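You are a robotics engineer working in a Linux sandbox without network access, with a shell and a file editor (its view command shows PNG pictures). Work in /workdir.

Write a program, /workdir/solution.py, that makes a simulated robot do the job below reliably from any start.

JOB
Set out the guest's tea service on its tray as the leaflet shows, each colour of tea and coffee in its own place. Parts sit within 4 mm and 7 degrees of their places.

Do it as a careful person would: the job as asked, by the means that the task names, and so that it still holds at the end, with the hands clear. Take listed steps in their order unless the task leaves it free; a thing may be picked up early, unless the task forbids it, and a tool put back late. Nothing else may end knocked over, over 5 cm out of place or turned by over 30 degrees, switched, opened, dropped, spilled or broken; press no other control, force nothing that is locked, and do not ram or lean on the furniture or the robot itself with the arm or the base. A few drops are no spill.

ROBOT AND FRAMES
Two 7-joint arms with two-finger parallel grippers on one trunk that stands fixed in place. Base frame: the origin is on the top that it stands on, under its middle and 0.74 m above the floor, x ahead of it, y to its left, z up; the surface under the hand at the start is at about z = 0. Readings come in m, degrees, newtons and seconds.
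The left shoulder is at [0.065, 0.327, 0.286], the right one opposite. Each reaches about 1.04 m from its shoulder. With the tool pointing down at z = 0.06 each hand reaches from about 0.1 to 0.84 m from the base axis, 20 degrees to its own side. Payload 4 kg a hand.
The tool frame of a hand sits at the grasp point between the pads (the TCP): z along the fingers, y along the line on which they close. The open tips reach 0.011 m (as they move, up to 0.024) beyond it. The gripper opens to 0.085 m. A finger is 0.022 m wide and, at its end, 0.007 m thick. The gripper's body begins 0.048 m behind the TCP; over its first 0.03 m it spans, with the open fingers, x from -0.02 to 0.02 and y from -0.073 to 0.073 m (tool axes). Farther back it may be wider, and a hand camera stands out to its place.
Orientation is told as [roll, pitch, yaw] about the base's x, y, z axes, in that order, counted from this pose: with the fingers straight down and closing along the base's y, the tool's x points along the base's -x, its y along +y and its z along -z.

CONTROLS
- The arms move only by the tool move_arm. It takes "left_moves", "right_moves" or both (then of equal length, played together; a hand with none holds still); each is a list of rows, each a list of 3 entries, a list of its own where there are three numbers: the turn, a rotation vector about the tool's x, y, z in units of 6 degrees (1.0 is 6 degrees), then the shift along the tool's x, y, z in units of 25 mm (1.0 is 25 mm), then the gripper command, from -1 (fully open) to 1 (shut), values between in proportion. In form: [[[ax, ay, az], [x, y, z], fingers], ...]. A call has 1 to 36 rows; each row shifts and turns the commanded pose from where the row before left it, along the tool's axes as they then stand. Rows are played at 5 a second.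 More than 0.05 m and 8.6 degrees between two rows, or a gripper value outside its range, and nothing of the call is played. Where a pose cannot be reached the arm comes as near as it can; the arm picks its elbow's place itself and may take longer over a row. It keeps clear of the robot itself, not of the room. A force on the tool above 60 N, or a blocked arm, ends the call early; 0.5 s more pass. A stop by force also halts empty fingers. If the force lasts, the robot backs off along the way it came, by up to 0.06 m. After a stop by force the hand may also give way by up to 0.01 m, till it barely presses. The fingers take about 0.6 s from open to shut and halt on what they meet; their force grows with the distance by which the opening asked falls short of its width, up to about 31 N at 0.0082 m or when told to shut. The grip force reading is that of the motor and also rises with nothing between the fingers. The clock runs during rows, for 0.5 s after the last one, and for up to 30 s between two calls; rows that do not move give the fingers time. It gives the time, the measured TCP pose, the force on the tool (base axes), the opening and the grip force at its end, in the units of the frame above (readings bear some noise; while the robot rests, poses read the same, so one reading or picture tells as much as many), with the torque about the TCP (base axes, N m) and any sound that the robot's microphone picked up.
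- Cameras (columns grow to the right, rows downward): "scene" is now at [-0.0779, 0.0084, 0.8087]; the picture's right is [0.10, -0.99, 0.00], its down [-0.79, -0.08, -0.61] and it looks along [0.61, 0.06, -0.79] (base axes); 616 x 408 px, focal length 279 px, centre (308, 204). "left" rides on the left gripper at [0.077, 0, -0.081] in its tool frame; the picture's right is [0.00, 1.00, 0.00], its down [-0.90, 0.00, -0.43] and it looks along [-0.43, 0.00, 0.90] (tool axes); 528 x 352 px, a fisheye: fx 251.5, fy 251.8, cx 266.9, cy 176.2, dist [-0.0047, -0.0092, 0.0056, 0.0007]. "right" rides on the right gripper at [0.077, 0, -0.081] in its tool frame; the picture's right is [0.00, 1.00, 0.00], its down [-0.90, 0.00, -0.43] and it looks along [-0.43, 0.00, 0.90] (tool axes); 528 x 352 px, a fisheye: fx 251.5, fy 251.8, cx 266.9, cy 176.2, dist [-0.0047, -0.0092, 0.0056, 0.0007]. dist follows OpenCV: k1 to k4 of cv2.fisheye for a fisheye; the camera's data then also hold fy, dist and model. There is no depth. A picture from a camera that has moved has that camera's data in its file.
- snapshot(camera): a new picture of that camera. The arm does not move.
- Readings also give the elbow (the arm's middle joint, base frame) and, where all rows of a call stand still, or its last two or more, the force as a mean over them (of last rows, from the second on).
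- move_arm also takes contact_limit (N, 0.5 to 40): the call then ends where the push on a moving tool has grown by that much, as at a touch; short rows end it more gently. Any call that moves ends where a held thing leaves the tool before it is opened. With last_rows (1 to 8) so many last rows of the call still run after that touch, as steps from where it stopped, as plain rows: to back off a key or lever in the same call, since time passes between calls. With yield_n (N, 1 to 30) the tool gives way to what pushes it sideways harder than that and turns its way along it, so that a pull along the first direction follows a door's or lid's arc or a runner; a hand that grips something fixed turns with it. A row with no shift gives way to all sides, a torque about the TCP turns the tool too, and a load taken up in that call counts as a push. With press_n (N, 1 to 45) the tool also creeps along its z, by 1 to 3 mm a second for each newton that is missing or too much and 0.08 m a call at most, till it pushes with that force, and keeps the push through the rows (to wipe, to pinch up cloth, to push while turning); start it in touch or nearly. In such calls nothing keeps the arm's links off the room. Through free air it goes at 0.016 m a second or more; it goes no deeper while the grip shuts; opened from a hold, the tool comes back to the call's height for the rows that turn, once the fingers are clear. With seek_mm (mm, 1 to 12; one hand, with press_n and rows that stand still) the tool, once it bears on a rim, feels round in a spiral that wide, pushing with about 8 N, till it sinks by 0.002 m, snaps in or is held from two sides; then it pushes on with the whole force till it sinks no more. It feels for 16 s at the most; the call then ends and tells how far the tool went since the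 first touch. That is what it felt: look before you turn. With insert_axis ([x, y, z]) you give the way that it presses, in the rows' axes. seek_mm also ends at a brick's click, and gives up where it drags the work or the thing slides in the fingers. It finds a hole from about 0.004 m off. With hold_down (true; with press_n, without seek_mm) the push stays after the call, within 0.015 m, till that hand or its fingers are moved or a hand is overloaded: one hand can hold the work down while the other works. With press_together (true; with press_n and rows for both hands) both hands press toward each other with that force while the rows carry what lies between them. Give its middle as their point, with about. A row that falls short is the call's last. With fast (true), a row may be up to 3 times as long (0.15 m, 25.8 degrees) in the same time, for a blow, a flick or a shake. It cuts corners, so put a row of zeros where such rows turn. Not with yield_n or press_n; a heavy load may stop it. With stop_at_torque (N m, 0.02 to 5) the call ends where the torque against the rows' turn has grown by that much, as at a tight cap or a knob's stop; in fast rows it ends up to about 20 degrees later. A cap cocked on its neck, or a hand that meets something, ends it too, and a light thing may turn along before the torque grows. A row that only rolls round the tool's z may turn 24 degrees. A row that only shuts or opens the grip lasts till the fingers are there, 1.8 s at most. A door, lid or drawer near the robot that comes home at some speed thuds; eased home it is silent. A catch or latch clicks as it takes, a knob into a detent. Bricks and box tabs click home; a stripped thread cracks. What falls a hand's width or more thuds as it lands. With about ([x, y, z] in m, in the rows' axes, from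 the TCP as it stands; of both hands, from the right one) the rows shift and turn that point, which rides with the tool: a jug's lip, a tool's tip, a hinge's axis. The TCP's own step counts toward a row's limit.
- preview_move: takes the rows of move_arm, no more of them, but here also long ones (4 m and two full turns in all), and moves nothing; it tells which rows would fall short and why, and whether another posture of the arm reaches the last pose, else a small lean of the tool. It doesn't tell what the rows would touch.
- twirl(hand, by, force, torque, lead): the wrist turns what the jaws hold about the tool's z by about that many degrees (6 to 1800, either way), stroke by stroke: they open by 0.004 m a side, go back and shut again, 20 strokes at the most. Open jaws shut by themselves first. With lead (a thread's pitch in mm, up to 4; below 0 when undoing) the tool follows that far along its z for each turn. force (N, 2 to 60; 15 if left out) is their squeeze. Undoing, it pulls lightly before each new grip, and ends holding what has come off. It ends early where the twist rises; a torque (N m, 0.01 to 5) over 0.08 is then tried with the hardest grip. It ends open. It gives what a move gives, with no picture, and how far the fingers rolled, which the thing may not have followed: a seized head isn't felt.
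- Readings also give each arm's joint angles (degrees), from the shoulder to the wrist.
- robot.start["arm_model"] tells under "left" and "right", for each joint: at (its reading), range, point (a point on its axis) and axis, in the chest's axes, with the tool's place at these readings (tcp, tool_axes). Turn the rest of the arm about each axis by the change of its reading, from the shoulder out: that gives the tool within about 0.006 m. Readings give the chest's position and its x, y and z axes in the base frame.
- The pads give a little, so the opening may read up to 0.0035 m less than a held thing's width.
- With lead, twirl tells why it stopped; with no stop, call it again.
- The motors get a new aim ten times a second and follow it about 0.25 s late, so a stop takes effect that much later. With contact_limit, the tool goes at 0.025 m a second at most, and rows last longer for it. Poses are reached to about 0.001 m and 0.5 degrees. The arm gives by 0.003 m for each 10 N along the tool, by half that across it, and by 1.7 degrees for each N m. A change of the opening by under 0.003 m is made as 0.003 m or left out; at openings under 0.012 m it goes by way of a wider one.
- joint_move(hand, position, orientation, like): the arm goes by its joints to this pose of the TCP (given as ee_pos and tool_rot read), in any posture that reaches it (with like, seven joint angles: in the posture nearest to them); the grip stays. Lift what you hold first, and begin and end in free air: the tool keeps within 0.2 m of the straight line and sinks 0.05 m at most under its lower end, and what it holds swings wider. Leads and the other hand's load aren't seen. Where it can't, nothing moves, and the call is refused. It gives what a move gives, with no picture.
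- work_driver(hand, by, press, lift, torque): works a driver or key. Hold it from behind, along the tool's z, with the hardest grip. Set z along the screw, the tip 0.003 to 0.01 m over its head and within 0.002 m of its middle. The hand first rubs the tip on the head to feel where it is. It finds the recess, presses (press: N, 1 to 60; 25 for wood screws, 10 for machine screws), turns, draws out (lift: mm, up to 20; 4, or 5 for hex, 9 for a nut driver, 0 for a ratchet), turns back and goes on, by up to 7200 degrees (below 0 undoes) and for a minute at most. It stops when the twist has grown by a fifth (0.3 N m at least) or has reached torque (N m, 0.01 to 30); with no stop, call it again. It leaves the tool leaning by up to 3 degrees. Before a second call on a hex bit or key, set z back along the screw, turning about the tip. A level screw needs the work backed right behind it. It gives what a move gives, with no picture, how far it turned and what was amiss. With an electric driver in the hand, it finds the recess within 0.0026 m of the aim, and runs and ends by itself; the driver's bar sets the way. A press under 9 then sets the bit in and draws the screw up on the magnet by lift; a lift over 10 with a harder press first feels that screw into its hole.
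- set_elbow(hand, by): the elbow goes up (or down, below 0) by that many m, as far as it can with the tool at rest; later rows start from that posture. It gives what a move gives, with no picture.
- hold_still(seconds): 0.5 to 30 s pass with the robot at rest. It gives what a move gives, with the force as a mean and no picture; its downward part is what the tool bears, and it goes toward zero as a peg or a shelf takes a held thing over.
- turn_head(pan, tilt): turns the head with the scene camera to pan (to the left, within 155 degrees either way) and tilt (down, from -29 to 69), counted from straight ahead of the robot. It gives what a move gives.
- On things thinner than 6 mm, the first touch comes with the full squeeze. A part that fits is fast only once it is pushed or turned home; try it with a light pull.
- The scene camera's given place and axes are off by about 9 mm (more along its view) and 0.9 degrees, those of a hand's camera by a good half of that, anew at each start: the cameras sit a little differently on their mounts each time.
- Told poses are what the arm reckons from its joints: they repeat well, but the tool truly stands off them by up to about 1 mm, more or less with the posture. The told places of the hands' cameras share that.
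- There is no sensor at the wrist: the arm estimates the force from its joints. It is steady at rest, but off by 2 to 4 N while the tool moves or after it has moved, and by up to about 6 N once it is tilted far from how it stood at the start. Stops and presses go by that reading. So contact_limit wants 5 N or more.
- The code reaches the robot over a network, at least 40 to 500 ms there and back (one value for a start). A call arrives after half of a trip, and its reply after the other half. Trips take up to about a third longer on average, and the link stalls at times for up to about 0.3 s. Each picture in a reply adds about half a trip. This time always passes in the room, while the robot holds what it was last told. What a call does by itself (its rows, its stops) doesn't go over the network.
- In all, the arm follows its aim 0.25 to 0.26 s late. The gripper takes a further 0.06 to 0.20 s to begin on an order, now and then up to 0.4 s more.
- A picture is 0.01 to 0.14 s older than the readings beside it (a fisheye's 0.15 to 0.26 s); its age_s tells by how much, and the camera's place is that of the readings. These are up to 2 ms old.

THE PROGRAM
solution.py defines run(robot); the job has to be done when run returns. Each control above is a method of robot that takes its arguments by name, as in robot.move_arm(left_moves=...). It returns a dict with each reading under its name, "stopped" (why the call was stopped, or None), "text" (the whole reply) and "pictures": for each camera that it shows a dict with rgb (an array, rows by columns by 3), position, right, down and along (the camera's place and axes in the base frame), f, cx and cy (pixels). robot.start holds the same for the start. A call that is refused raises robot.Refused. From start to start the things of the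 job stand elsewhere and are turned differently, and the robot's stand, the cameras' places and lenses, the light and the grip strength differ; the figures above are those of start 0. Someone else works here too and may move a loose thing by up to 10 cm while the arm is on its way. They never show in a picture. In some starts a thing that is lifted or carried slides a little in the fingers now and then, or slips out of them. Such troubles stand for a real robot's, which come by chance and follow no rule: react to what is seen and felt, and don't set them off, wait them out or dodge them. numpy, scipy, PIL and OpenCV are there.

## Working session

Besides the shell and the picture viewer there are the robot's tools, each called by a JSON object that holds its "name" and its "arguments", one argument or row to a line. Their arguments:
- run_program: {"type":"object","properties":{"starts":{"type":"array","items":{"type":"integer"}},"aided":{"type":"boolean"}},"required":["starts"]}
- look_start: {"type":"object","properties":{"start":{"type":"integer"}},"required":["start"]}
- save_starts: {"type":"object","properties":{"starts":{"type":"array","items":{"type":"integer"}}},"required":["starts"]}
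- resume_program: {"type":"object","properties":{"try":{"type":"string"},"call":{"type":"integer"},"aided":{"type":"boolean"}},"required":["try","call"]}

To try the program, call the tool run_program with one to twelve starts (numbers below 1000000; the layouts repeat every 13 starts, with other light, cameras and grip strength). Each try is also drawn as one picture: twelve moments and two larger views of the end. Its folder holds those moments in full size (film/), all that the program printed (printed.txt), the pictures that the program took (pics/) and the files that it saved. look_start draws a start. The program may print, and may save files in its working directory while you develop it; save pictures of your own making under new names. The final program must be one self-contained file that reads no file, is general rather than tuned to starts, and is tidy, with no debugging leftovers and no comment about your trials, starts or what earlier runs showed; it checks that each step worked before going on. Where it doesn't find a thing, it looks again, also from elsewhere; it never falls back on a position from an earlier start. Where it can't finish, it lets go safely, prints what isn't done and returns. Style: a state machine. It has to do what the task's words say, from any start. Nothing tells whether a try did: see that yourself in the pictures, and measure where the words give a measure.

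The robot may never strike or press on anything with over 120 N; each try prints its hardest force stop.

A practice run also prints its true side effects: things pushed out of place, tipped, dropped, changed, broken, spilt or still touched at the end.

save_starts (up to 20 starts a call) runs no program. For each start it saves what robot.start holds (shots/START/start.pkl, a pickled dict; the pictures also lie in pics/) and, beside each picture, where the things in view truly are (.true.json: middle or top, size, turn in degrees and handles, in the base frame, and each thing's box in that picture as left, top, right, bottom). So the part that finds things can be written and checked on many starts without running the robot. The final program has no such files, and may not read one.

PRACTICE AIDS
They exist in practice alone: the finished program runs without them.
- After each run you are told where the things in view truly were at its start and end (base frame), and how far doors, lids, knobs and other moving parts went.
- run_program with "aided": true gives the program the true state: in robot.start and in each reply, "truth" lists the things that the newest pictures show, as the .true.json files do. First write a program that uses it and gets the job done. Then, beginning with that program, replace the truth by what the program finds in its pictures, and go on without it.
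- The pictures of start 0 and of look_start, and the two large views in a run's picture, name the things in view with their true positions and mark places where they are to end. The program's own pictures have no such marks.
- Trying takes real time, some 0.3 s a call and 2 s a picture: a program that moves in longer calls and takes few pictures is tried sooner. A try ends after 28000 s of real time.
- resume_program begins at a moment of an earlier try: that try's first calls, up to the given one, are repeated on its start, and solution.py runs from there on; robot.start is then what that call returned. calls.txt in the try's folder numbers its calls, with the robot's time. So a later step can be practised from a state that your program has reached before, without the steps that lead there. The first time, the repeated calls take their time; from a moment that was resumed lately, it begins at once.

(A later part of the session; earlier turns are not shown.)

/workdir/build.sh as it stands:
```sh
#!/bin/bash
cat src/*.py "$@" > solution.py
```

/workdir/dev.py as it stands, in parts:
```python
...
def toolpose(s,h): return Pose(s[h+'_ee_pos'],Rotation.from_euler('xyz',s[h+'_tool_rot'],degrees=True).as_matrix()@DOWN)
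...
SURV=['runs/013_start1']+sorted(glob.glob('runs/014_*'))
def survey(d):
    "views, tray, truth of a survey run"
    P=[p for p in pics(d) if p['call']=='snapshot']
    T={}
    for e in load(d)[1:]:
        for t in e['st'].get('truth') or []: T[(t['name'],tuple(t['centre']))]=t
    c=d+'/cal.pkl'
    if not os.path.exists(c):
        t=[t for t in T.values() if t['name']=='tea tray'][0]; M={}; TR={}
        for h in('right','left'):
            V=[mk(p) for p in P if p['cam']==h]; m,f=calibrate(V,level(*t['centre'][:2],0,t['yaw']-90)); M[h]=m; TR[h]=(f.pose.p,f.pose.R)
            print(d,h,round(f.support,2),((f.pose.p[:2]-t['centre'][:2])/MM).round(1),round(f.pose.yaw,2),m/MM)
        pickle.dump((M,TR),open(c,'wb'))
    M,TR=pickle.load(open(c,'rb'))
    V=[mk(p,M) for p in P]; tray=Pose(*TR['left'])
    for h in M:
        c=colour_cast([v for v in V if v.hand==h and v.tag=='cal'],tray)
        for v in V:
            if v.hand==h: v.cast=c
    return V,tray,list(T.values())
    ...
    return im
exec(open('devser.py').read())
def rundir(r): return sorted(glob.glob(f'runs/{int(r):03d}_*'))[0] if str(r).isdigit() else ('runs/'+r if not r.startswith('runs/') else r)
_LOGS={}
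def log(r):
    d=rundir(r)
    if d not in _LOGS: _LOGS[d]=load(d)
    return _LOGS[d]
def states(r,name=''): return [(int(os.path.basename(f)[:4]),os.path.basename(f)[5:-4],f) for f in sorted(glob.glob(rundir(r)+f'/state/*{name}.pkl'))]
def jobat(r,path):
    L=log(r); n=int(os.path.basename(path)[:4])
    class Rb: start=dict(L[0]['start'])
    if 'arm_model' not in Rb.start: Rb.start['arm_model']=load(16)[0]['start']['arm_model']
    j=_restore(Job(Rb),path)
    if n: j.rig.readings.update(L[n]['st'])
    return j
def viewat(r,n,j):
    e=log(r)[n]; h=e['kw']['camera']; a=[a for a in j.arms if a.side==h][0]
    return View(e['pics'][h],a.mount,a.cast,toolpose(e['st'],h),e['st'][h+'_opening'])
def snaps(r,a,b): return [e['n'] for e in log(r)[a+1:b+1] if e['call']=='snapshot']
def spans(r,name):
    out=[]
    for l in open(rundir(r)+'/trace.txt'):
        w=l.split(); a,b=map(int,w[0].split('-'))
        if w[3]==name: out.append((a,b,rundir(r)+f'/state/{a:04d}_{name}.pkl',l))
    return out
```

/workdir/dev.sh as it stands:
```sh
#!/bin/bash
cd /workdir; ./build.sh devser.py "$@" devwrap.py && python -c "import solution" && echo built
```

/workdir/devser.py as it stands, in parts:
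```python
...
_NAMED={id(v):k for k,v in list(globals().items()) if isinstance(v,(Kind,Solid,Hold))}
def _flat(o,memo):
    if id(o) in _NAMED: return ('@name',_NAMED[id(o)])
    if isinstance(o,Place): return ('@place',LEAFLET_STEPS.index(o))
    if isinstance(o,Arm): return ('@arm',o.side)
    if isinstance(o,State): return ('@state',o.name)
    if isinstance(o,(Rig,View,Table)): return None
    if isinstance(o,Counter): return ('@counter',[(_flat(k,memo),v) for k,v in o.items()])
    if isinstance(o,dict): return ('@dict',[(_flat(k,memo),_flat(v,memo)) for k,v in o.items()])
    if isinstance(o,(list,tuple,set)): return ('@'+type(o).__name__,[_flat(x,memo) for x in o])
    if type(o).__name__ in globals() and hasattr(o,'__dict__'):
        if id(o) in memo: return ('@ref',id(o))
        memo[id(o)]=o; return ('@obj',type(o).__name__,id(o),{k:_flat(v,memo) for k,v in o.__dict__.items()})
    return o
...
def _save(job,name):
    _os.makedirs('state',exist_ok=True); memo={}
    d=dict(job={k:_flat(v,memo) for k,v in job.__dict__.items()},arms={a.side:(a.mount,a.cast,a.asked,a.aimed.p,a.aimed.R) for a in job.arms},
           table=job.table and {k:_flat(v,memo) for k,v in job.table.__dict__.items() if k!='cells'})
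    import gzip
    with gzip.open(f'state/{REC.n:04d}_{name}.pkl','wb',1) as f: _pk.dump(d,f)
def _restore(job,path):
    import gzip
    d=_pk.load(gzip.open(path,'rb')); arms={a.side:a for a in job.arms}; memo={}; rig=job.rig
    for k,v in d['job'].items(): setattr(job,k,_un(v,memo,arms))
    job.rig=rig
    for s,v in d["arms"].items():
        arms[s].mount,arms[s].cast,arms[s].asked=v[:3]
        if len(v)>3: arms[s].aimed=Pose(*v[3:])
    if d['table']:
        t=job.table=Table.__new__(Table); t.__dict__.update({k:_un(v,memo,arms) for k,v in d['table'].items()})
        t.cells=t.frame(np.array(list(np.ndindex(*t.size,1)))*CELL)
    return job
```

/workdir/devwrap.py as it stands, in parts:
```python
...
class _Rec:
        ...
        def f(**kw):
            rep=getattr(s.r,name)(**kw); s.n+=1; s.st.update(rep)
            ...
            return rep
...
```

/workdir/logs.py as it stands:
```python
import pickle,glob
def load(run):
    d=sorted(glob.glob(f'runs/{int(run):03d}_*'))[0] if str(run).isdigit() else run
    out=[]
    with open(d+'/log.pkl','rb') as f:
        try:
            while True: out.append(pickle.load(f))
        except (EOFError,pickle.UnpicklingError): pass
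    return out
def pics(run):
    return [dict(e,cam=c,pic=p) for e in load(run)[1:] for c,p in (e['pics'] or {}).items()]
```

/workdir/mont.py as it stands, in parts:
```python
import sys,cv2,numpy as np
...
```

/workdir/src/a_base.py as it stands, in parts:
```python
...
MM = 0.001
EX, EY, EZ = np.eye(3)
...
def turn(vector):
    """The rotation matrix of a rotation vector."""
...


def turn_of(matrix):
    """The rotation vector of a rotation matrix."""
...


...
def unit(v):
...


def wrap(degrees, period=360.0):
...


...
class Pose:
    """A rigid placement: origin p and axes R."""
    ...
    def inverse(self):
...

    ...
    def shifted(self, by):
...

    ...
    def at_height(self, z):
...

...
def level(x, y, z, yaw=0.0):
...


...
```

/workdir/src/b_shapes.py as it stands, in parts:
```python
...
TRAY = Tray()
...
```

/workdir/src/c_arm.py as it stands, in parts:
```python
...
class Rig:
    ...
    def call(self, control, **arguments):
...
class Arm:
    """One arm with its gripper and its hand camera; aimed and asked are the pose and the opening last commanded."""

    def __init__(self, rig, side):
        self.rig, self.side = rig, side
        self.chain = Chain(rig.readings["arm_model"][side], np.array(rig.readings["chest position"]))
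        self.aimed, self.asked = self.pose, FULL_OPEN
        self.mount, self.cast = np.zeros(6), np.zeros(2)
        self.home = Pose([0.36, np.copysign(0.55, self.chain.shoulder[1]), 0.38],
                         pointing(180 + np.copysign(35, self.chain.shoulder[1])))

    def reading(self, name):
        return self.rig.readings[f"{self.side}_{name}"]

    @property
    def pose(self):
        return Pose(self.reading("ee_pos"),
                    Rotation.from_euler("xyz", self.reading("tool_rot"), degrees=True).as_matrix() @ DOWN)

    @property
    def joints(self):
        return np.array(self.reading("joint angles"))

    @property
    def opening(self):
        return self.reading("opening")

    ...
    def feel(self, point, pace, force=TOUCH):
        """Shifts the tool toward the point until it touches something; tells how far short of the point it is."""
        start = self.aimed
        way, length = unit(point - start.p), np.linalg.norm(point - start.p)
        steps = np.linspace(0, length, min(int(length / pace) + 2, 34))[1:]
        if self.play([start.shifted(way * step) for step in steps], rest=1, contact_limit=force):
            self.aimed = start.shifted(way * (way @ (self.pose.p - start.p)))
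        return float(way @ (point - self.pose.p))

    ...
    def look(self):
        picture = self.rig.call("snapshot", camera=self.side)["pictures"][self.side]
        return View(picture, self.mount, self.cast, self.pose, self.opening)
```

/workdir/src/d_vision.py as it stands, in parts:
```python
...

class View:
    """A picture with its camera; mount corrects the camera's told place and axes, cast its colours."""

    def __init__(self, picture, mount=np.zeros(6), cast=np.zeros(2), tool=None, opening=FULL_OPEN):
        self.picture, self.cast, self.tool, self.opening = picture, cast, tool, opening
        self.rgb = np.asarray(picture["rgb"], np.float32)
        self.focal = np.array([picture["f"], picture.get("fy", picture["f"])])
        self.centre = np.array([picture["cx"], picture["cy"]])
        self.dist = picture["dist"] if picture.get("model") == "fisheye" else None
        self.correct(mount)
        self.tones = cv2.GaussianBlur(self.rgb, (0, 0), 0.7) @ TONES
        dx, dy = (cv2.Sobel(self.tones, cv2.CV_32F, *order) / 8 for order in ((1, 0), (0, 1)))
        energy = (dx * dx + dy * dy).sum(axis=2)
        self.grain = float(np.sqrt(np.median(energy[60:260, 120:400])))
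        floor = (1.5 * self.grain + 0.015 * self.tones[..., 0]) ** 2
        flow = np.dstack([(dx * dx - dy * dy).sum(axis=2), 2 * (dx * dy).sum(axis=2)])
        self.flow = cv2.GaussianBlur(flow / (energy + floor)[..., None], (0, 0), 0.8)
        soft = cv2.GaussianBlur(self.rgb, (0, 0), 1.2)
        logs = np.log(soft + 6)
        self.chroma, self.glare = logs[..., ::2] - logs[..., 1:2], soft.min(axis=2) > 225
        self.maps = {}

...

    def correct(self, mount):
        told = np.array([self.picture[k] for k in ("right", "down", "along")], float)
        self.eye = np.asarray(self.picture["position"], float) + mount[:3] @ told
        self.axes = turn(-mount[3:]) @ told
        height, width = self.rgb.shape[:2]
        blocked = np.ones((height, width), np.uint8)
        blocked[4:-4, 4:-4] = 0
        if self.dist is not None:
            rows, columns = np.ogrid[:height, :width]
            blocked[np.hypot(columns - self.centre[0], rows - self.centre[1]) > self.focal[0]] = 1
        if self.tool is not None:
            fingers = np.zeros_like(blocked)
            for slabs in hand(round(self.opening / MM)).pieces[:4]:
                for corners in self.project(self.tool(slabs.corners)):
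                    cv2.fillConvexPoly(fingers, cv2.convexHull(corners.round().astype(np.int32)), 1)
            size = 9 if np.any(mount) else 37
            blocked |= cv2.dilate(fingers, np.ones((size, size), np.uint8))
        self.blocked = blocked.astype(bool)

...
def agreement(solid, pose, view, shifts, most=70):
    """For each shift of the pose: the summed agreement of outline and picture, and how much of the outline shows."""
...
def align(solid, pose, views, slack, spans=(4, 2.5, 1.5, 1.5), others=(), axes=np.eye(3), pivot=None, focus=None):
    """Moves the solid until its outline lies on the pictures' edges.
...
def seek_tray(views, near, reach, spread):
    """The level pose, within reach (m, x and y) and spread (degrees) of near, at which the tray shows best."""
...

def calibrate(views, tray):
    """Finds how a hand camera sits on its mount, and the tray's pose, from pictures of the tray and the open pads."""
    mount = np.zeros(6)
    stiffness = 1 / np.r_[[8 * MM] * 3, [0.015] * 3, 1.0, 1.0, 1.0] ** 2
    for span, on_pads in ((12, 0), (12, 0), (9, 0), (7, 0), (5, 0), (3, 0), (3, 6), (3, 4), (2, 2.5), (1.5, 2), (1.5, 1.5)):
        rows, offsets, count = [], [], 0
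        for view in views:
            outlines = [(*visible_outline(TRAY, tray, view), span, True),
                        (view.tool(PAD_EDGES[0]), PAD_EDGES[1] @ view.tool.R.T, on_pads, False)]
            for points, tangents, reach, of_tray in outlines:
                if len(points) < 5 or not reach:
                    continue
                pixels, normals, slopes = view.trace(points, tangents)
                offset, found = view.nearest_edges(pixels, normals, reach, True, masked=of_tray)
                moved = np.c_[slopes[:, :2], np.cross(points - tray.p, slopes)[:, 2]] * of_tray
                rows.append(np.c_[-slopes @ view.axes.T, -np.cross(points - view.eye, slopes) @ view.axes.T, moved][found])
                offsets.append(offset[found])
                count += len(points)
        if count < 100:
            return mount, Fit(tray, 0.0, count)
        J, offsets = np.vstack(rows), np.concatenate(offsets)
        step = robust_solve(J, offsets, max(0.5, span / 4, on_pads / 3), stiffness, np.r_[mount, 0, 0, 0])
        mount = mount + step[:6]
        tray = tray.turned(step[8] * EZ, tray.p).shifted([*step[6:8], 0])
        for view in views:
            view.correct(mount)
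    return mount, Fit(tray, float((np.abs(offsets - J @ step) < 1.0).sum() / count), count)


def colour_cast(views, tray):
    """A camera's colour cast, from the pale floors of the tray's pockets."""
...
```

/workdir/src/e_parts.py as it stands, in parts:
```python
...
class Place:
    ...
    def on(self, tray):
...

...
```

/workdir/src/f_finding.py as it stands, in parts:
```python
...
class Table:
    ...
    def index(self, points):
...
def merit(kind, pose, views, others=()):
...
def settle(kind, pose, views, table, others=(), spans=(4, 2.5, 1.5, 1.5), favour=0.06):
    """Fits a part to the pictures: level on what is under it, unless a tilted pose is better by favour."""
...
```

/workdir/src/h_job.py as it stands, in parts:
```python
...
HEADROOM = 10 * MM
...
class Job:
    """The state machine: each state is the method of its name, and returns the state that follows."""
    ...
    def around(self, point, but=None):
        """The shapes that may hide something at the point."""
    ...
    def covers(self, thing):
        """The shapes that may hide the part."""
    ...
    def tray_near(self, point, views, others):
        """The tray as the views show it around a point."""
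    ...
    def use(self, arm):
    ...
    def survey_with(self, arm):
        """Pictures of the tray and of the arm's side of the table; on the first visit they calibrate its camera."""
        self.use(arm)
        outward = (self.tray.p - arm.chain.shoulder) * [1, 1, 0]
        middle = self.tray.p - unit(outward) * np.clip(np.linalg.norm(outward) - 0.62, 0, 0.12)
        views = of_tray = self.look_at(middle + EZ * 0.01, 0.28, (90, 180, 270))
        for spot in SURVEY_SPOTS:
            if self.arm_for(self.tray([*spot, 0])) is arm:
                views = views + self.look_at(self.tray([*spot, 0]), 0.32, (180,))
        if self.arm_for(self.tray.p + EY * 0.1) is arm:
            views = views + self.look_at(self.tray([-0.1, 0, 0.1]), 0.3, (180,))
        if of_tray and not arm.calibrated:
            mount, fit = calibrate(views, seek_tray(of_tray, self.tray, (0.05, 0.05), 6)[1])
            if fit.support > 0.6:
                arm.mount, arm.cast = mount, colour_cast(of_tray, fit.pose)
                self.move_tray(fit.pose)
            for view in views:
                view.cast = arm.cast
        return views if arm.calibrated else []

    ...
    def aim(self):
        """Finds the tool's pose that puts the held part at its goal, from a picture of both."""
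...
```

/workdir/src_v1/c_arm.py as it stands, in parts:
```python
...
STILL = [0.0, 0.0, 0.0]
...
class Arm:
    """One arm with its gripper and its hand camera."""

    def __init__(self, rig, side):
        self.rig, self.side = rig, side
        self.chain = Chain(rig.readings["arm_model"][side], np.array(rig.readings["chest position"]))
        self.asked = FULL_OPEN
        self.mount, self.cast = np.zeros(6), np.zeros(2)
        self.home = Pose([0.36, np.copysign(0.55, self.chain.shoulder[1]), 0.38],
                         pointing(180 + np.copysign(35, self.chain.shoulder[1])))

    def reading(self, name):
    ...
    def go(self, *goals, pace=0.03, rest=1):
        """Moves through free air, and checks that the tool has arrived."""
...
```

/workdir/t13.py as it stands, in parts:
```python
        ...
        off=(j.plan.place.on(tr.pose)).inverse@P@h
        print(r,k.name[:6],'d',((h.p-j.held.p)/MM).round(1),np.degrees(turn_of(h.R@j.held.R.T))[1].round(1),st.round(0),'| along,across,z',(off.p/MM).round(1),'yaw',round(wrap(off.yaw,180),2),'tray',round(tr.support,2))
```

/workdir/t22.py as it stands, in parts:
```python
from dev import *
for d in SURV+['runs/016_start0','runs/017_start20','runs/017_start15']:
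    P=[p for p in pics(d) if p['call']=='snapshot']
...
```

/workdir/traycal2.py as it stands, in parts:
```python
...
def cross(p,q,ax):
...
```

```bash
cd /workdir && cat > t23.py <<'E'
from dev import *
g=unit(np.array([-0.4305,0,0.9026])); AX=np.array([[0,1,0],np.cross(g,[0,1,0]),g]); CAM=np.array([.077,0,-.0815])
print(AX)
def viewA(e):
    T=toolpose(e['st'],e['cam']); p=dict(e['pic']); p['position']=T(CAM)
    p['right'],p['down'],p['along']=AX@T.R.T
    return View(p,np.zeros(6),np.zeros(2),T,e['st'][e['cam']+'_opening'])
def viewB(e):
    p=e['pic']; R=Rotation.from_matrix(np.array([p[k] for k in('right','down','along')]).T@AX).as_matrix()
    return View(p,np.zeros(6),np.zeros(2),Pose(np.array(p['position'])-R@CAM,R),e['st'][e['cam']+'_opening'])
S={}
for d in SURV:
    P=[p for p in pics(d) if p['call']=='snapshot']
    T=[t for e in load(d)[1:] for t in e['st'].get('truth') or [] if t['name']=='tea tray'][0]
    for h in('right','left'):
        o=''
        for nm,mkv in(('A',viewA),('B',viewB)):
            V=[mkv(p) for p in P if p['cam']==h]; m,f=calibrate(V,level(*T['centre'][:2],0,T['yaw']-90))
            per=[align(TRAY,f.pose,[v],(3,3,3,0,0,1),(3,1.5,1.5)) for v in V]; per=np.array([(q.pose.p-[*T['centre'][:2],0])/MM for q in per if q.count>150])
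            if len(per)>2: S.setdefault(nm,[]).append([f.support,*per.mean(0),*per.std(0)])
            o+=f' | {nm} {f.support:.2f} {per.mean(0).round(1)} sd {per.std(0).round(2)} {len(per)}'
        print(d[-7:],h[0],o)
for k,v in S.items(): print(k,np.sqrt(np.mean(np.array(v)**2,0)).round(3))
E
python t23.py
```

```text
[[ 0.      1.      0.    ]
 [-0.9026  0.     -0.4305]
 [-0.4305  0.      0.9026]]
_start1 r  | A 0.94 [0.8 0.7 0.1] sd [0.05 0.24 0.17] 3 | B 0.94 [-0.8  1.4  0.1] sd [0.02 0.17 0.08] 3
_start1 l  | A 0.95 [ 0.  -0.3 -0.2] sd [0.2  0.34 0.36] 8 | B 0.94 [-0.6  0.4  0. ] sd [0.68 0.23 0.32] 8
start13 r  | A 0.95 [-0.1  0.8  0.1] sd [0.36 0.15 0.28] 6 | B 0.95 [ 0.9  0.9 -0. ] sd [0.05 0.17 0.32] 6
start13 l  | A 0.96 [-0.1  0.3  0.2] sd [0.28 0.24 0.44] 7 | B 0.96 [0.4 0.2 0.1] sd [0.2  0.04 0.37] 7
start15 r  | A 0.93 [-0.3 -0.4 -0.1] sd [0.24 0.22 0.4 ] 4 | B 0.94 [-0.2 -1.4 -0.4] sd [0.34 0.28 0.96] 4
start15 l  | A 0.94 [-0.3  0.1 -0.1] sd [0.21 0.46 0.35] 7 | B 0.95 [-0.2 -0.9  0.1] sd [0.22 0.22 0.6 ] 7
start17 r  | A 0.93 [ 0.9 -0.2 -0.2] sd [0.21 0.29 0.79] 4 | B 0.93 [ 0.4 -0.6 -0.4] sd [0.25 0.17 0.54] 4
start17 l  | A 0.92 [-1.   0.  -0.4] sd [0.96 0.34 0.47] 7 | B 0.94 [-1.1 -0.  -0.2] sd [0.13 0.3  0.43] 7
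start18 r  | A 0.91 [ 0.1 -0.4 -0.3] sd [0.19 0.28 0.34] 4 | B 0.90 [-0.3  0.4 -0.3] sd [0.27 0.22 0.61] 4
start18 l  | A 0.95 [-0.1  0.2 -0.1] sd [0.22 0.18 0.31] 7 | B 0.93 [0.1 1.3 0.1] sd [0.67 0.29 0.26] 7
start19 r  | A 0.95 [-0.3 -1.   0. ] sd [0.06 0.13 0.17] 3 | B 0.95 [ 0.4 -1.3 -0.1] sd [0.11 0.04 0.17] 3
start19 l  | A 0.94 [-0.1  0.2 -0.2] sd [0.15 0.21 0.31] 8 | B 0.95 [-0.4 -0.2 -0. ] sd [0.11 0.27 0.38] 8
start21 r  | A 0.93 [ 2.3 -0.9  0. ] sd [0.13 0.23 0.67] 3 | B 0.94 [2.1 0.  0. ] sd [0.15 0.19 0.76] 3
start21 l  | A 0.94 [ 0.5 -0.3 -0.2] sd [0.32 0.4  0.71] 8 | B 0.95 [ 1.4 -0.5 -0.3] sd [0.27 0.41 0.7 ] 8
start22 r  | A 0.96 [-0.9 -0.4  0.1] sd [0.09 0.11 0.14] 3 | B 0.96 [ 0.3 -1.3 -0.1] sd [0.2  0.06 0.1 ] 3
start22 l  | A 0.92 [-0.6  0.7 -0.2] sd [0.95 0.68 0.33] 7 | B 0.95 [-0.3 -0.2 -0.1] sd [0.26 0.35 0.3 ] 7
start23 r  | A 0.97 [ 0.4 -0.2  0.1] sd [0.17 0.12 0.13] 3 | B 0.97 [-0.   0.1  0. ] sd [0.31 0.14 0.14] 3
start23 l  | A 0.95 [ 0.2 -0.3 -0.4] sd [0.27 0.26 0.84] 8 | B 0.94 [-0.3 -0.  -0.1] sd [0.23 0.29 0.66] 8
start24 r  | A 0.94 [-1.1  0.2 -0.2] sd [0.27 0.46 0.73] 7 | B 0.93 [-1.3 -0.1 -0.6] sd [0.48 0.6  1.03] 7
start24 l  | A 0.96 [0.2 0.3 0.1] sd [0.17 0.11 0.29] 6 | B 0.96 [-0.2 -0.4  0.1] sd [0.14 0.17 0.32] 6
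start25 r  | A 0.94 [ 1.1 -0.2  0.1] sd [0.12 0.06 0.06] 3 | B 0.94 [-0.5 -0.2 -0.1] sd [0.18 0.11 0.21] 3
start25 l  | A 0.95 [-1.   0.  -0.2] sd [0.3  0.46 0.47] 7 | B 0.95 [-2.3  0.3 -0.2] sd [0.29 0.48 0.49] 8
A [0.942 0.767 0.452 0.186 0.354 0.308 0.455]
B [0.944 0.891 0.741 0.219 0.302 0.272 0.513]
```

```bash
cd /workdir && cp -r src src_v2 && python - <<'E'
s=open('src/d_vision.py').read()
a=s.index('class View:'); b=s.index('        self.tones = cv2.GaussianBlur')
s=s[:a]+'''def told_camera(picture):
    """A camera's pose as its picture tells it: x to the right, y down, z along the view."""
    axes = np.array([picture[name] for name in ("right", "down", "along")], float)
    return Pose(picture["position"], Rotation.from_matrix(axes.T).as_matrix())


class View:
    """A picture with its camera. A hand camera rides on the arm's tool, so its pose is taken from there."""

    def __init__(self, picture, arm=None):
        self.rgb = np.asarray(picture["rgb"], np.float32)
        self.focal = np.array([picture["f"], picture.get("fy", picture["f"])])
        self.centre = np.array([picture["cx"], picture["cy"]])
        self.dist = picture["dist"] if picture.get("model") == "fisheye" else None
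        self.tool, self.opening, self.cast = (arm.pose, arm.opening, arm.cast) if arm else (None, None, np.zeros(2))
        self.place(self.tool @ arm.mount if arm else told_camera(picture), rough=not (arm and arm.calibrated))
'''+s[b:]
s=s.replace('''    def correct(self, mount):
        told = np.array([self.picture[k] for k in ("right", "down", "along")], float)
        self.eye = np.asarray(self.picture["position"], float) + mount[:3] @ told
        self.axes = turn(-mount[3:]) @ told
''','''    def place(self, camera, rough=False):
        """Sets the camera's pose, and with it the pixels that the fingers and the picture's border block."""
        self.eye, self.axes = camera.p, camera.R.T
''')
s=s.replace("size = 9 if np.any(mount) else 37","size = 37 if rough else 9")
s=s.replace('''def calibrate(views, tray):
    """Finds how a hand camera sits on its mount, and the tray's pose, from pictures of the tray and the open pads."""
    mount = np.zeros(6)
''','''def calibrate(views, mount, tray):
    """Refines a hand camera's pose in the tool's frame, and the tray's pose, from pictures of tray and open pads."""
    drift = np.zeros(9)
''')
s=s.replace('''stiffness, np.r_[mount, 0, 0, 0])
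        mount = mount + step[:6]
''','''stiffness, drift)
        mount, drift = mount @ Pose(step[:3], turn(step[3:6])), drift + step
''')
s=s.replace("            view.correct(mount)","            view.place(view.tool @ mount)")
open('src/d_vision.py','w').write(s)
s=open('src/c_arm.py').read()
s=s.replace('''        self.mount, self.cast = np.zeros(6), np.zeros(2)
''','''        self.mount, self.cast, self.calibrated = None, np.zeros(2), False
''')
s=s.replace('''    @property
    def calibrated(self):
        return bool(np.any(self.mount))

''','')
s=s.replace('''        return View(picture, self.mount, self.cast, self.pose, self.opening)''','''        self.mount = self.mount or self.pose.inverse @ told_camera(picture)
        return View(picture, self)''')
s=s.replace('''    """One arm with its gripper and its hand camera; aimed and asked are the pose and the opening last commanded."""''','''    """One arm with its gripper and its hand camera.

    aimed and asked are the pose and the opening last commanded; mount is the camera's pose in the tool's frame."""''')
open('src/c_arm.py','w').write(s)
s=open('src/h_job.py').read()
s=s.replace("mount, fit = calibrate(views, seek_tray(","mount, fit = calibrate(views, arm.mount, seek_tray(")
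s=s.replace("arm.mount, arm.cast = mount, colour_cast(of_tray, fit.pose)","arm.mount, arm.cast, arm.calibrated = mount, colour_cast(of_tray, fit.pose), True")
open('src/h_job.py','w').write(s)

s=open('devser.py').read()
s=s.replace("arms={a.side:(a.mount,a.cast,a.asked,a.aimed.p,a.aimed.R) for a in job.arms}","arms={a.side:(a.mount and (a.mount.p,a.mount.R,a.calibrated),a.cast,a.asked,a.aimed.p,a.aimed.R) for a in job.arms}")
s=s.replace('''        if len(v)>3: arms[s].aimed=Pose(*v[3:])
''','''        if len(v)>3: arms[s].aimed=Pose(*v[3:])
        m=v[0]
        if isinstance(m,tuple): arms[s].mount,arms[s].calibrated=Pose(*m[:2]),m[2]
        elif m is not None: arms[s].mount,arms[s].calibrated=_NOM@Pose(m[:3]+[0,0,0],turn(m[3:])),bool(np.any(m))
''')
s=s.replace("def _flat(","_g=unit(np.array([-0.4305,0,0.9026])); _NOM=Pose([.077,0,-.0815],np.array([[0,1,0],np.cross(_g,[0,1,0]),_g]).T)\ndef _flat(",1)
open('devser.py','w').write(s)

s=open('dev.py').read()
s=s.replace("exec(open('devser.py').read())\n","")
a=s.index('def mk('); b=s.index("SURV=")
s=s[:a]+'''exec(open('devser.py').read())
from types import SimpleNamespace as NS
def mkview(pic,st,h,mount=None,cast=np.zeros(2)):
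    v=View(pic,NS(pose=toolpose(st,h),opening=st[h+'_opening'],cast=cast,mount=mount or _NOM,calibrated=mount is not None)); v.picture=pic; v.hand=h; return v
def mk(e,M=None):
    v=mkview(e['pic'],e['st'],e['cam'],M and Pose(*M[e['cam']])); v.tag=e['tag']; v.n=e['n']; return v
'''+s[b:]
s=s.replace("c=d+'/cal.pkl'","c=d+'/cal2.pkl'").replace("m,f=calibrate(V,level(*t['centre'][:2],0,t['yaw']-90)); M[h]=m;","m,f=calibrate(V,_NOM,level(*t['centre'][:2],0,t['yaw']-90)); M[h]=(m.p,m.R);").replace(",m/MM)",",m.p/MM)")
s=s.replace("    return View(e['pics'][h],a.mount,a.cast,toolpose(e['st'],h),e['st'][h+'_opening'])","    return mkview(e['pics'][h],e['st'],h,a.mount,a.cast)")
s=s.replace("    if n: j.rig.readings.update(L[n]['st'])\n","    if n: j.rig.readings.update(L[n]['st'])\n    if int(rundir(r)[5:8])<18 and j.table:\n        for a in j.arms: a.mount=Pose(*recal(r,j.tray)[a.side])\n")
s+='''def recal(r,tray):
    c=rundir(r)+'/cal2.pkl'
    if not os.path.exists(c):
        a,b,_,_=spans(r,'survey')[0]; M={}
        for h in('left','right'):
            V=[mkview(log(r)[n]['pics'][h],log(r)[n]['st'],h) for n in snaps(r,a,b) if log(r)[n]['kw']['camera']==h]
            m,f=calibrate(V,_NOM,tray); M[h]=(m.p,m.R); print('recal',r,h,f.support,f.pose.p-tray.p)
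        pickle.dump(M,open(c,'wb'))
    return pickle.load(open(c,'rb'))
'''
open('dev.py','w').write(s)
E
cat > t24.py <<'E'
from dev import *
for r in(16,'017_start20','017_start15'):
    L=log(r)
    for (a,b,f,l) in spans(r,'aim') or spans(r,'seat'):
        j=jobat(r,f); k=j.plan.thing.kind
        if k.fold!=2: continue
        n=snaps(r,a,b)[0]; v=viewat(r,n,j); h=j.held
        sh=np.arange(-3,3.1,.25)[:,None]*v.tool.R[:,1]*MM; fits,seen=agreement(k.solid,v.tool@h,v,sh,200); s=sh[fits.argmax()]
        p=align(k.solid,(v.tool@h).shifted(s),[v],(0,1.5,0,0,0,0),(1.5,1.5),axes=v.tool.R).pose; h2=v.tool.inverse@p
        tr=j.tray_near(j.plan.goal.p,[v],j.around(j.plan.goal.p,but=j.plan.thing)+[(k.solid,v.tool@h)])
        e=[e for e in L[n:] if 'contact_limit' in e['kw']][0]; P=toolpose(e['st'],j.arm.side)
        off=(j.plan.place.on(tr.pose)).inverse@P@h
        print(r,k.name[:6],'lat',((h2.p-h.p)/MM).round(1)[1],'| along,across,z',(off.p/MM).round(1),'yaw',round(wrap(off.yaw,180),2),'tray',round(tr.support,2))
E
python t24.py
```

```text
recal 16 left 0.9662843239485576 [-0.0003 -0.0007  0.    ]
recal 16 right 0.946645109135004 [0.0005 0.0007 0.    ]
16 lower  lat -0.1 | along,across,z [ 0.7 -0.  25. ] yaw 0.14 tray 0.96
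16 upper  lat -0.0 | along,across,z [-0.3  0.4  2. ] yaw 0.13 tray 0.86
16 welcom lat -0.0 | along,across,z [ 1.3 -0.5 -0.6] yaw -0.33 tray 0.76
recal 017_start20 left 0.9605797101449275 [-0.0008  0.0007  0.    ]
recal 017_start20 right 0.9731182795698925 [0.0001 0.0009 0.    ]
017_start20 lower  lat -0.1 | along,across,z [-1.  -1.4 25.9] yaw -0.16 tray 0.96
017_start20 lower  lat -0.1 | along,across,z [-1.1 -1.  25.3] yaw -0.06 tray 0.97
017_start20 lower  lat -0.1 | along,across,z [-1.2 -1.8 25.9] yaw -0.16 tray 0.91
017_start20 lower  lat -0.1 | along,across,z [-0.8 -0.2 -0.2] yaw -0.16 tray 0.96
017_start20 upper  lat -0.0 | along,across,z [ 0.1 -1.4 25.8] yaw 0.26 tray 0.86
017_start20 upper  lat -0.0 | along,across,z [-0.1 -1.3 26.1] yaw 0.25 tray 0.86
017_start20 upper  lat -0.0 | along,across,z [ 1.1 -0.8 25.9] yaw 0.25 tray 0.85
017_start20 upper  lat -0.0 | along,across,z [-1.1 -1.3 25.6] yaw 0.23 tray 0.86
017_start20 upper  lat -0.0 | along,across,z [-0.5 -0.3 25.6] yaw 0.24 tray 0.88
017_start20 upper  lat -0.0 | along,across,z [ 0.6 -2.4 31.8] yaw 0.23 tray 0.87
017_start20 upper  lat -0.0 | along,across,z [ 2.1 -1.  25.9] yaw 0.24 tray 0.87
017_start20 upper  lat -0.0 | along,across,z [-2.1 -0.7 -0.3] yaw 0.15 tray 0.86
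017_start20 welcom lat -0.1 | along,across,z [-0.1 -1.9 18.4] yaw 0.03 tray 0.75
017_start20 welcom lat -0.1 | along,across,z [-0.7 -2.  18.3] yaw 0.02 tray 0.78
017_start20 welcom lat -0.1 | along,across,z [ 0.2 -2.8 18.3] yaw 0.03 tray 0.76
017_start20 welcom lat -0.2 | along,across,z [-0.2 -0.3 -0.6] yaw 0.04 tray 0.79
recal 017_start15 left 0.9481811942347289 [-0.      0.0012  0.    ]
recal 017_start15 right 0.925531914893617 [0.0001 0.0008 0.    ]
017_start15 lower  lat 0.1 | along,across,z [-0.9  0.5  0.1] yaw 0.22 tray 0.95
017_start15 upper  lat 0.0 | along,across,z [ 0.3 -2.  26.1] yaw 0.11 tray 0.89
017_start15 upper  lat 0.1 | along,across,z [ 0.3 -0.8 25.2] yaw 0.22 tray 0.89
017_start15 upper  lat 0.1 | along,across,z [ 1.  -1.1 26. ] yaw 0.2 tray 0.89
017_start15 upper  lat 0.1 | along,across,z [-0.8 -0.7  0.1] yaw 0.11 tray 0.89
```

```bash
cd /workdir && ls runs/017_start20/state | sed -n 1,40p | tr '\n' ' '; cat > e2.py <<'E'

def _job(robot,d,f):
    import gzip
    if 'arm_model' not in robot.start: robot.start['arm_model']=_pk.load(open('/workdir/runs/016_start0/log.pkl','rb'))['start']['arm_model']
    j=_restore(Job(robot),f'/workdir/runs/{d}/state/{f}.pkl')
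    if int(d[:3])<18:
        M=_pk.load(open(f'/workdir/runs/{d}/cal2.pkl','rb'))
        for a in j.arms: a.mount=Pose(*M[a.side])
    return j
def run(robot):
    j=_job(robot,'017_start20','0078_aim'); arm=j.arm
    for off in((0,0),(2,1.5),(-3,-1.5),(0,2.5),(3.5,0)):
        j.aim(); t0=j.target; T=t0.shifted(np.array([*off,0])*MM); over=T.shifted(EZ*(j.plan.entry+HEADROOM))
        arm.go(over,pace=.01); short=arm.feel(T.p-EZ*4*MM,1.2*MM)-4*MM
        print('off',off,'short',round(short/MM,1),((arm.pose.p-t0.p)/MM).round(1))
        if short>5*MM:
            c=j.rig.readings['clock']
            r=j.rig.call('move_arm',left_moves=[[STILL,STILL,arm.grip]]*2,press_n=8,seek_mm=4)
            print([l for l in r['text'].split('\n') if not l.startswith(('left_','right_','chest','head'))],r['stopped'],'dt',round(r['clock']-c,1),((arm.pose.p-t0.p)/MM).round(1),arm.reading('contact_force'),np.degrees(turn_of(arm.pose.R@T.R.T)).round(1))
            arm.aimed=arm.pose
        arm.go(arm.aimed.at_height(over.p[2]),pace=.008,rest=2); print('after',((arm.pose.p-arm.aimed.p)/MM).round(1))
        arm.go(t0.at_height(over.p[2]),rest=2)
E
./dev.sh e2.py
```

```text
0000_find_tray.pkl 0005_survey.pkl 0033_approach.pkl 0033_choose.pkl 0040_grasp.pkl 0043_carry.pkl 0045_aim.pkl 0046_seat.pkl 0049_aim.pkl 0050_seat.pkl 0053_aim.pkl 0054_seat.pkl 0057_aim.pkl 0058_seat.pkl 0060_release.pkl 0064_verify.pkl 0065_approach.pkl 0065_choose.pkl 0073_grasp.pkl 0076_carry.pkl 0078_aim.pkl 0079_seat.pkl 0082_aim.pkl 0083_seat.pkl 0086_aim.pkl 0087_seat.pkl 0090_aim.pkl 0091_seat.pkl 0094_aim.pkl 0095_seat.pkl 0098_aim.pkl 0099_seat.pkl 0102_aim.pkl 0103_seat.pkl 0106_aim.pkl 0107_seat.pkl 0109_release.pkl 0113_verify.pkl 0114_approach.pkl 0114_choose.pkl built
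```

{"name": "resume_program", "arguments": {
  "try": "017_start20",
  "call": 78
}}

```text
start 20: the program crashed; ended at 236 s after 16 calls; force stops 0; side effects: tea upper is still touched; picture: runs/018_start20/film.png
truly, at the start (base frame, m): tea tray middle [0.53, 0.465, 0.017], turned 90.0 degrees; saucer middle [0.448, 0.115, 0.019], turned 90.0 degrees; coffee cup middle [0.701, 0.058, 0.037], turned -69.0 degrees; small water bottle middle [0.234, 0.122, 0.066], turned -14.0 degrees; saucer middle [0.574, 0.115, 0.019], turned 90.0 degrees; coffee cup middle [0.665, 0.235, 0.037], turned -79.0 degrees; small water bottle middle [0.523, 0.243, 0.075], turned 0.0 degrees; welcome card middle [0.59, 0.232, 0.052], turned 90.0 degrees; lower divider middle [0.42, 0.732, 0.025], turned 90.0 degrees; upper divider middle [0.48, 0.731, 0.029], turned 90.0 degrees; breakfast tea carton middle [0.542, 0.785, 0.034], turned -176.0 degrees; mint tea carton middle [0.446, 0.867, 0.034], turned -125.0 degrees; camomile tea carton middle [0.548, 0.699, 0.034], turned 90.0 degrees; berry tea carton middle [0.518, 0.847, 0.034], turned -48.0 degrees; coffee capsule middle [0.715, 0.377, 0.014], turned 11.0 degrees; coffee capsule middle [0.613, 0.771, 0.023], turned 90.0 degrees
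truly, at the end (base frame, m): tea tray middle [0.529, 0.456, 0.017], turned 91.0 degrees; saucer middle [0.448, 0.115, 0.019], turned 90.0 degrees; coffee cup middle [0.701, 0.058, 0.037], turned -69.0 degrees; small water bottle middle [0.234, 0.122, 0.066], turned -14.0 degrees; saucer middle [0.574, 0.115, 0.019], turned 90.0 degrees; coffee cup middle [0.665, 0.235, 0.037], turned -79.0 degrees; small water bottle middle [0.523, 0.243, 0.075], turned 0.0 degrees; welcome card middle [0.59, 0.232, 0.052], turned 90.0 degrees; lower divider middle [0.457, 0.562, 0.024], turned 91.0 degrees; upper divider middle [0.452, 0.562, 0.073], turned 0.0 degrees; breakfast tea carton middle [0.543, 0.785, 0.034], turned -176.0 degrees; mint tea carton middle [0.447, 0.867, 0.034], turned -125.0 degrees; camomile tea carton middle [0.549, 0.699, 0.034], turned 90.0 degrees; berry tea carton middle [0.519, 0.847, 0.034], turned -48.0 degrees; coffee capsule middle [0.715, 0.377, 0.014], turned 11.0 degrees; coffee capsule middle [0.614, 0.771, 0.023], turned 90.0 degrees
off (0, 0) short 0.1 [-0.7  0.5  0.1]
after [-0.4  0.3 -0.1]
off (2, 1.5) short 31.8 [ 1.5  1.9 31.8]
['clock: 212.4', "left joints allow a turn about the tool's z of: [190.0, -250.0]", 'the left tool went since the first touch: [-0.0029, -0.0019, -0.0237]', 'stopped in row 2 (left hand): it sank and bears again, or is held from two sides; the commanded pose is now the measured one'] stopped in row 2 (left hand): it sank and bears again, or is held from two sides; the commanded pose is now the measured one dt 8.3 [-0.8  0.1  7.9] [1.8, -0.3, 3.2] [-0.1  5.5  0.1]
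after [ 0.2  0.9 -0.3]
off (-3, -1.5) short 13.0 [-3.3 -0.4 13. ]
['clock: 234.1', "left joints allow a turn about the tool's z of: [200.0, -260.0]", 'the left tool went since the first touch: [-0.0011, -0.0099, -0.0015]'] None dt 11.7 [ -3.5 -10.5   6.1] [7.9, 2.1, 7.2] [ 0.2 -0.8 -0.2]
real s 73 cpu 1 calls 16 clock 236.3
Traceback (most recent call last):
  File "solution.py", line 2108, in run
    try: _run(REC)
         ~~~~^^^^^
  File "solution.py", line 2071, in run
    arm.go(arm.aimed.at_height(over.p[2]),pace=.008,rest=2); print('after',((arm.pose.p-arm.aimed.p)/MM).round(1))
    ~~~~~~^^^^^^^^^^^^^^^^^^^^^^^^^^^^^^^^^^^^^^^^^^^^^^^^^
  File "solution.py", line 534, in go
    raise Trouble(f"the {self.side} hand fell short: {stopped}")
<run_path>.Trouble: the left hand fell short: out of reach
```

```bash
cd /workdir
cat > t25.py <<'E'
from dev import *
for r in('017_start20','017_start15'):
    L=log(r)
    for (a,b,f,l) in spans(r,'verify'):
        j=jobat(r,f); th=j.plan.thing; k=th.kind; n=snaps(r,a,b)[0]; v=viewat(r,n,j); others=j.covers(th)
        tr=j.tray_near(th.middle,[v],j.around(th.middle)); nom=tr.pose@j.tray.inverse@th.pose
        def pinned(P,v=v):
            p=align(k.solid,P,[v],(1.2,1.2,.3,2,2,4*(k.fold>0)),(6,3,1.5,1.5),others,pivot=P.p).pose
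            return merit(k,p,[v],others),p
        m,p=pinned(nom); off=nom.inverse@p
        fr=settle(k,th.pose,[v],j.table,others,(8,4,2.5,1.5,1.5),favour=0); o2=nom.inverse@fr.pose
        lo=pinned(nom.shifted(-EZ*.006))[0]; sx=max(pinned(nom.shifted(d*.007))[0] for d in(EX,EY,-EX,-EY))
        print(r[-2:],k.name[:8].ljust(8),f'pinned {m:.2f}',(off.p/MM).round(1),round(off.tilt,1),round(off.yaw,1),f'| free {fr.merit:.2f}',(o2.p/MM).round(1),round(o2.tilt,1),f'| low {lo:.2f} side {sx:.2f}')
    for (a,b,f,l) in spans(r,'carry'):
        j=jobat(r,f); P=j.arm.aimed; e=L[b]; rows=e['kw'].get(j.arm.side+'_moves',[]); zs=[]
        P=P.shifted(EZ*.012)
        for t,s,g in rows: P=P@Pose(np.array(s)*.025,turn(np.radians(np.array(t)*6))); zs.append((P@j.held)(j.plan.thing.kind.solid.skin)[:,2].min())
        print(j.plan.thing.kind.name[:6],b-a,round(max(zs)/MM),end='; ')
    print()
E
python t25.py
```

```text
20 lower di pinned 0.83 [-0.2 -0.5  0. ] 0.4 0.1 | free 0.84 [ 0.2 -0.3  1. ] 0.0 | low 0.84 side 0.77
20 upper di pinned 0.53 [-0.5 -0.7  0. ] 0.7 0.1 | free 0.52 [-0.9 -1.   0.9] 0.7 | low 0.49 side 0.50
20 breakfas pinned 0.78 [-0.1 -0.2  0.1] 0.4 -0.0 | free 0.81 [0.1 0.6 1. ] 0.0 | low 0.58 side 0.34
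20 mint tea pinned 0.74 [ 0.  -0.1  0.1] 0.2 0.0 | free 0.75 [0.1 0.5 1. ] 0.0 | low 0.56 side 0.51
20 camomile pinned 0.79 [ 0.1 -0.   0.1] 0.8 0.6 | free 0.80 [ 0.6 -0.1  1.1] 0.7 | low 0.65 side 0.49
20 berry te pinned 0.79 [-0.2  0.6  0. ] 0.8 -0.0 | free 0.78 [-0.2  1.1 -0.5] 0.0 | low 0.66 side 0.46
20 milk pot pinned 0.89 [-1.   0.1  0.1] 1.6 0.0 | free 0.90 [-2.7  0.1 -0.4] 4.9 | low 0.82 side 0.71
20 milk pot pinned 0.89 [0.2 0.2 0. ] 1.8 -0.0 | free 0.90 [-1.9 -0.4 -0.9] 6.0 | low 0.84 side 0.69
20 teal cap pinned 0.68 [ 0.4 -0.  -0. ] 1.0 0.0 | free 0.72 [-3.3  0.6  0. ] 9.3 | low 0.70 side 0.48
20 teal cap pinned 0.70 [-0.2 -0.5 -0. ] 1.1 0.0 | free 0.69 [-0.8 -0.7 -0.3] 2.5 | low 0.67 side 0.38
20 gold cap pinned 0.62 [ 0.1 -0.3 -0. ] 1.3 0.0 | free 0.64 [-2.6  2.2  0.4] 10.1 | low 0.57 side 0.39
20 gold cap pinned 0.60 [ 0.6 -0.6 -0. ] 1.5 0.0 | free 0.61 [ 1.4 -0.1  0.5] 0.0 | low 0.57 side 0.39
20 water bo pinned 0.79 [ 0.7 -0.7  0. ] 0.3 0.0 | free 0.80 [ 0.3 -0.7  0.5] 0.0 | low 0.75 side 0.76
20 water bo pinned 0.75 [ 1.2  0.9 -0. ] 0.3 0.0 | free 0.75 [1.1 1.1 0.5] 0.0 | low 0.71 side 0.74
20 welcome  pinned 0.26 [ 0.2 -0.7 -0. ] 1.1 2.7 | free 0.30 [-4.7 -0.5 -0. ] 0.0 | low 0.24 side 0.25
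lower  2 71; upper  2 71; breakf 2 83; mint t 2 112; camomi 2 74; berry  2 112; milk p 2 50; milk p 2 62; teal c 2 50; teal c 2 48; gold c 2 36; gold c 2 36; gold c 2 36; water  2 106; water  2 160; welcom 2 161; 
15 lower di pinned 0.77 [-0.3 -0.3  0. ] 0.4 0.1 | free 0.78 [ 0.2 -0.3  1. ] 0.6 | low 0.81 side 0.75
15 upper di pinned 0.44 [-0.2 -0.7  0. ] 0.3 -0.0 | free 0.44 [-0.2 -0.5 -0.5] 0.0 | low 0.43 side 0.43
15 breakfas pinned 0.72 [ 0.1 -0.2  0.1] 0.3 -0.1 | free 0.79 [0.3 0.4 1. ] 0.0 | low 0.61 side 0.72
15 mint tea pinned 0.78 [-0.1 -0.2  0. ] 0.4 0.5 | free 0.80 [-0.2 -0.1 -0.5] 0.0 | low 0.65 side 0.46
15 camomile pinned 0.82 [-0.1 -0.4  0.1] 0.5 -0.4 | free 0.83 [ 0.4 -0.6  1. ] 0.4 | low 0.64 side 0.52
15 berry te pinned 0.75 [-0.3  0.2  0.1] 0.7 -0.2 | free 0.75 [-0.7 -0.7  1. ] 0.0 | low 0.62 side 0.46
15 milk pot pinned 0.83 [-0.2 -0.1  0.1] 1.2 -0.0 | free 0.83 [-5.3  0.5  1.4] 16.6 | low 0.76 side 0.69
15 milk pot pinned 0.83 [-0.1 -0.5  0.1] 1.0 0.0 | free 0.83 [-5.4 -0.4  1.4] 16.9 | low 0.76 side 0.68
15 teal cap pinned 0.68 [ 0.5 -0.1 -0. ] 1.5 -0.0 | free 0.68 [-3.7  0.8 -0.1] 11.2 | low 0.66 side 0.49
15 teal cap pinned 0.65 [ 0.1 -0.6 -0. ] 1.4 -0.0 | free 0.65 [-1.2 -1.2 -0.7] 4.1 | low 0.62 side 0.38
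15 gold cap pinned 0.62 [ 0.4 -1.  -0. ] 1.1 0.0 | free 0.63 [-0.8 -1.6 -1. ] 3.1 | low 0.60 side 0.38
lower  2 71; upper  2 83; breakf 2 83; mint t 2 71; camomi 2 74; berry  2 74; milk p 2 62; milk p 2 62; teal c 2 50; teal c 2 48; gold c 2 48; gold c 2 32; 
```

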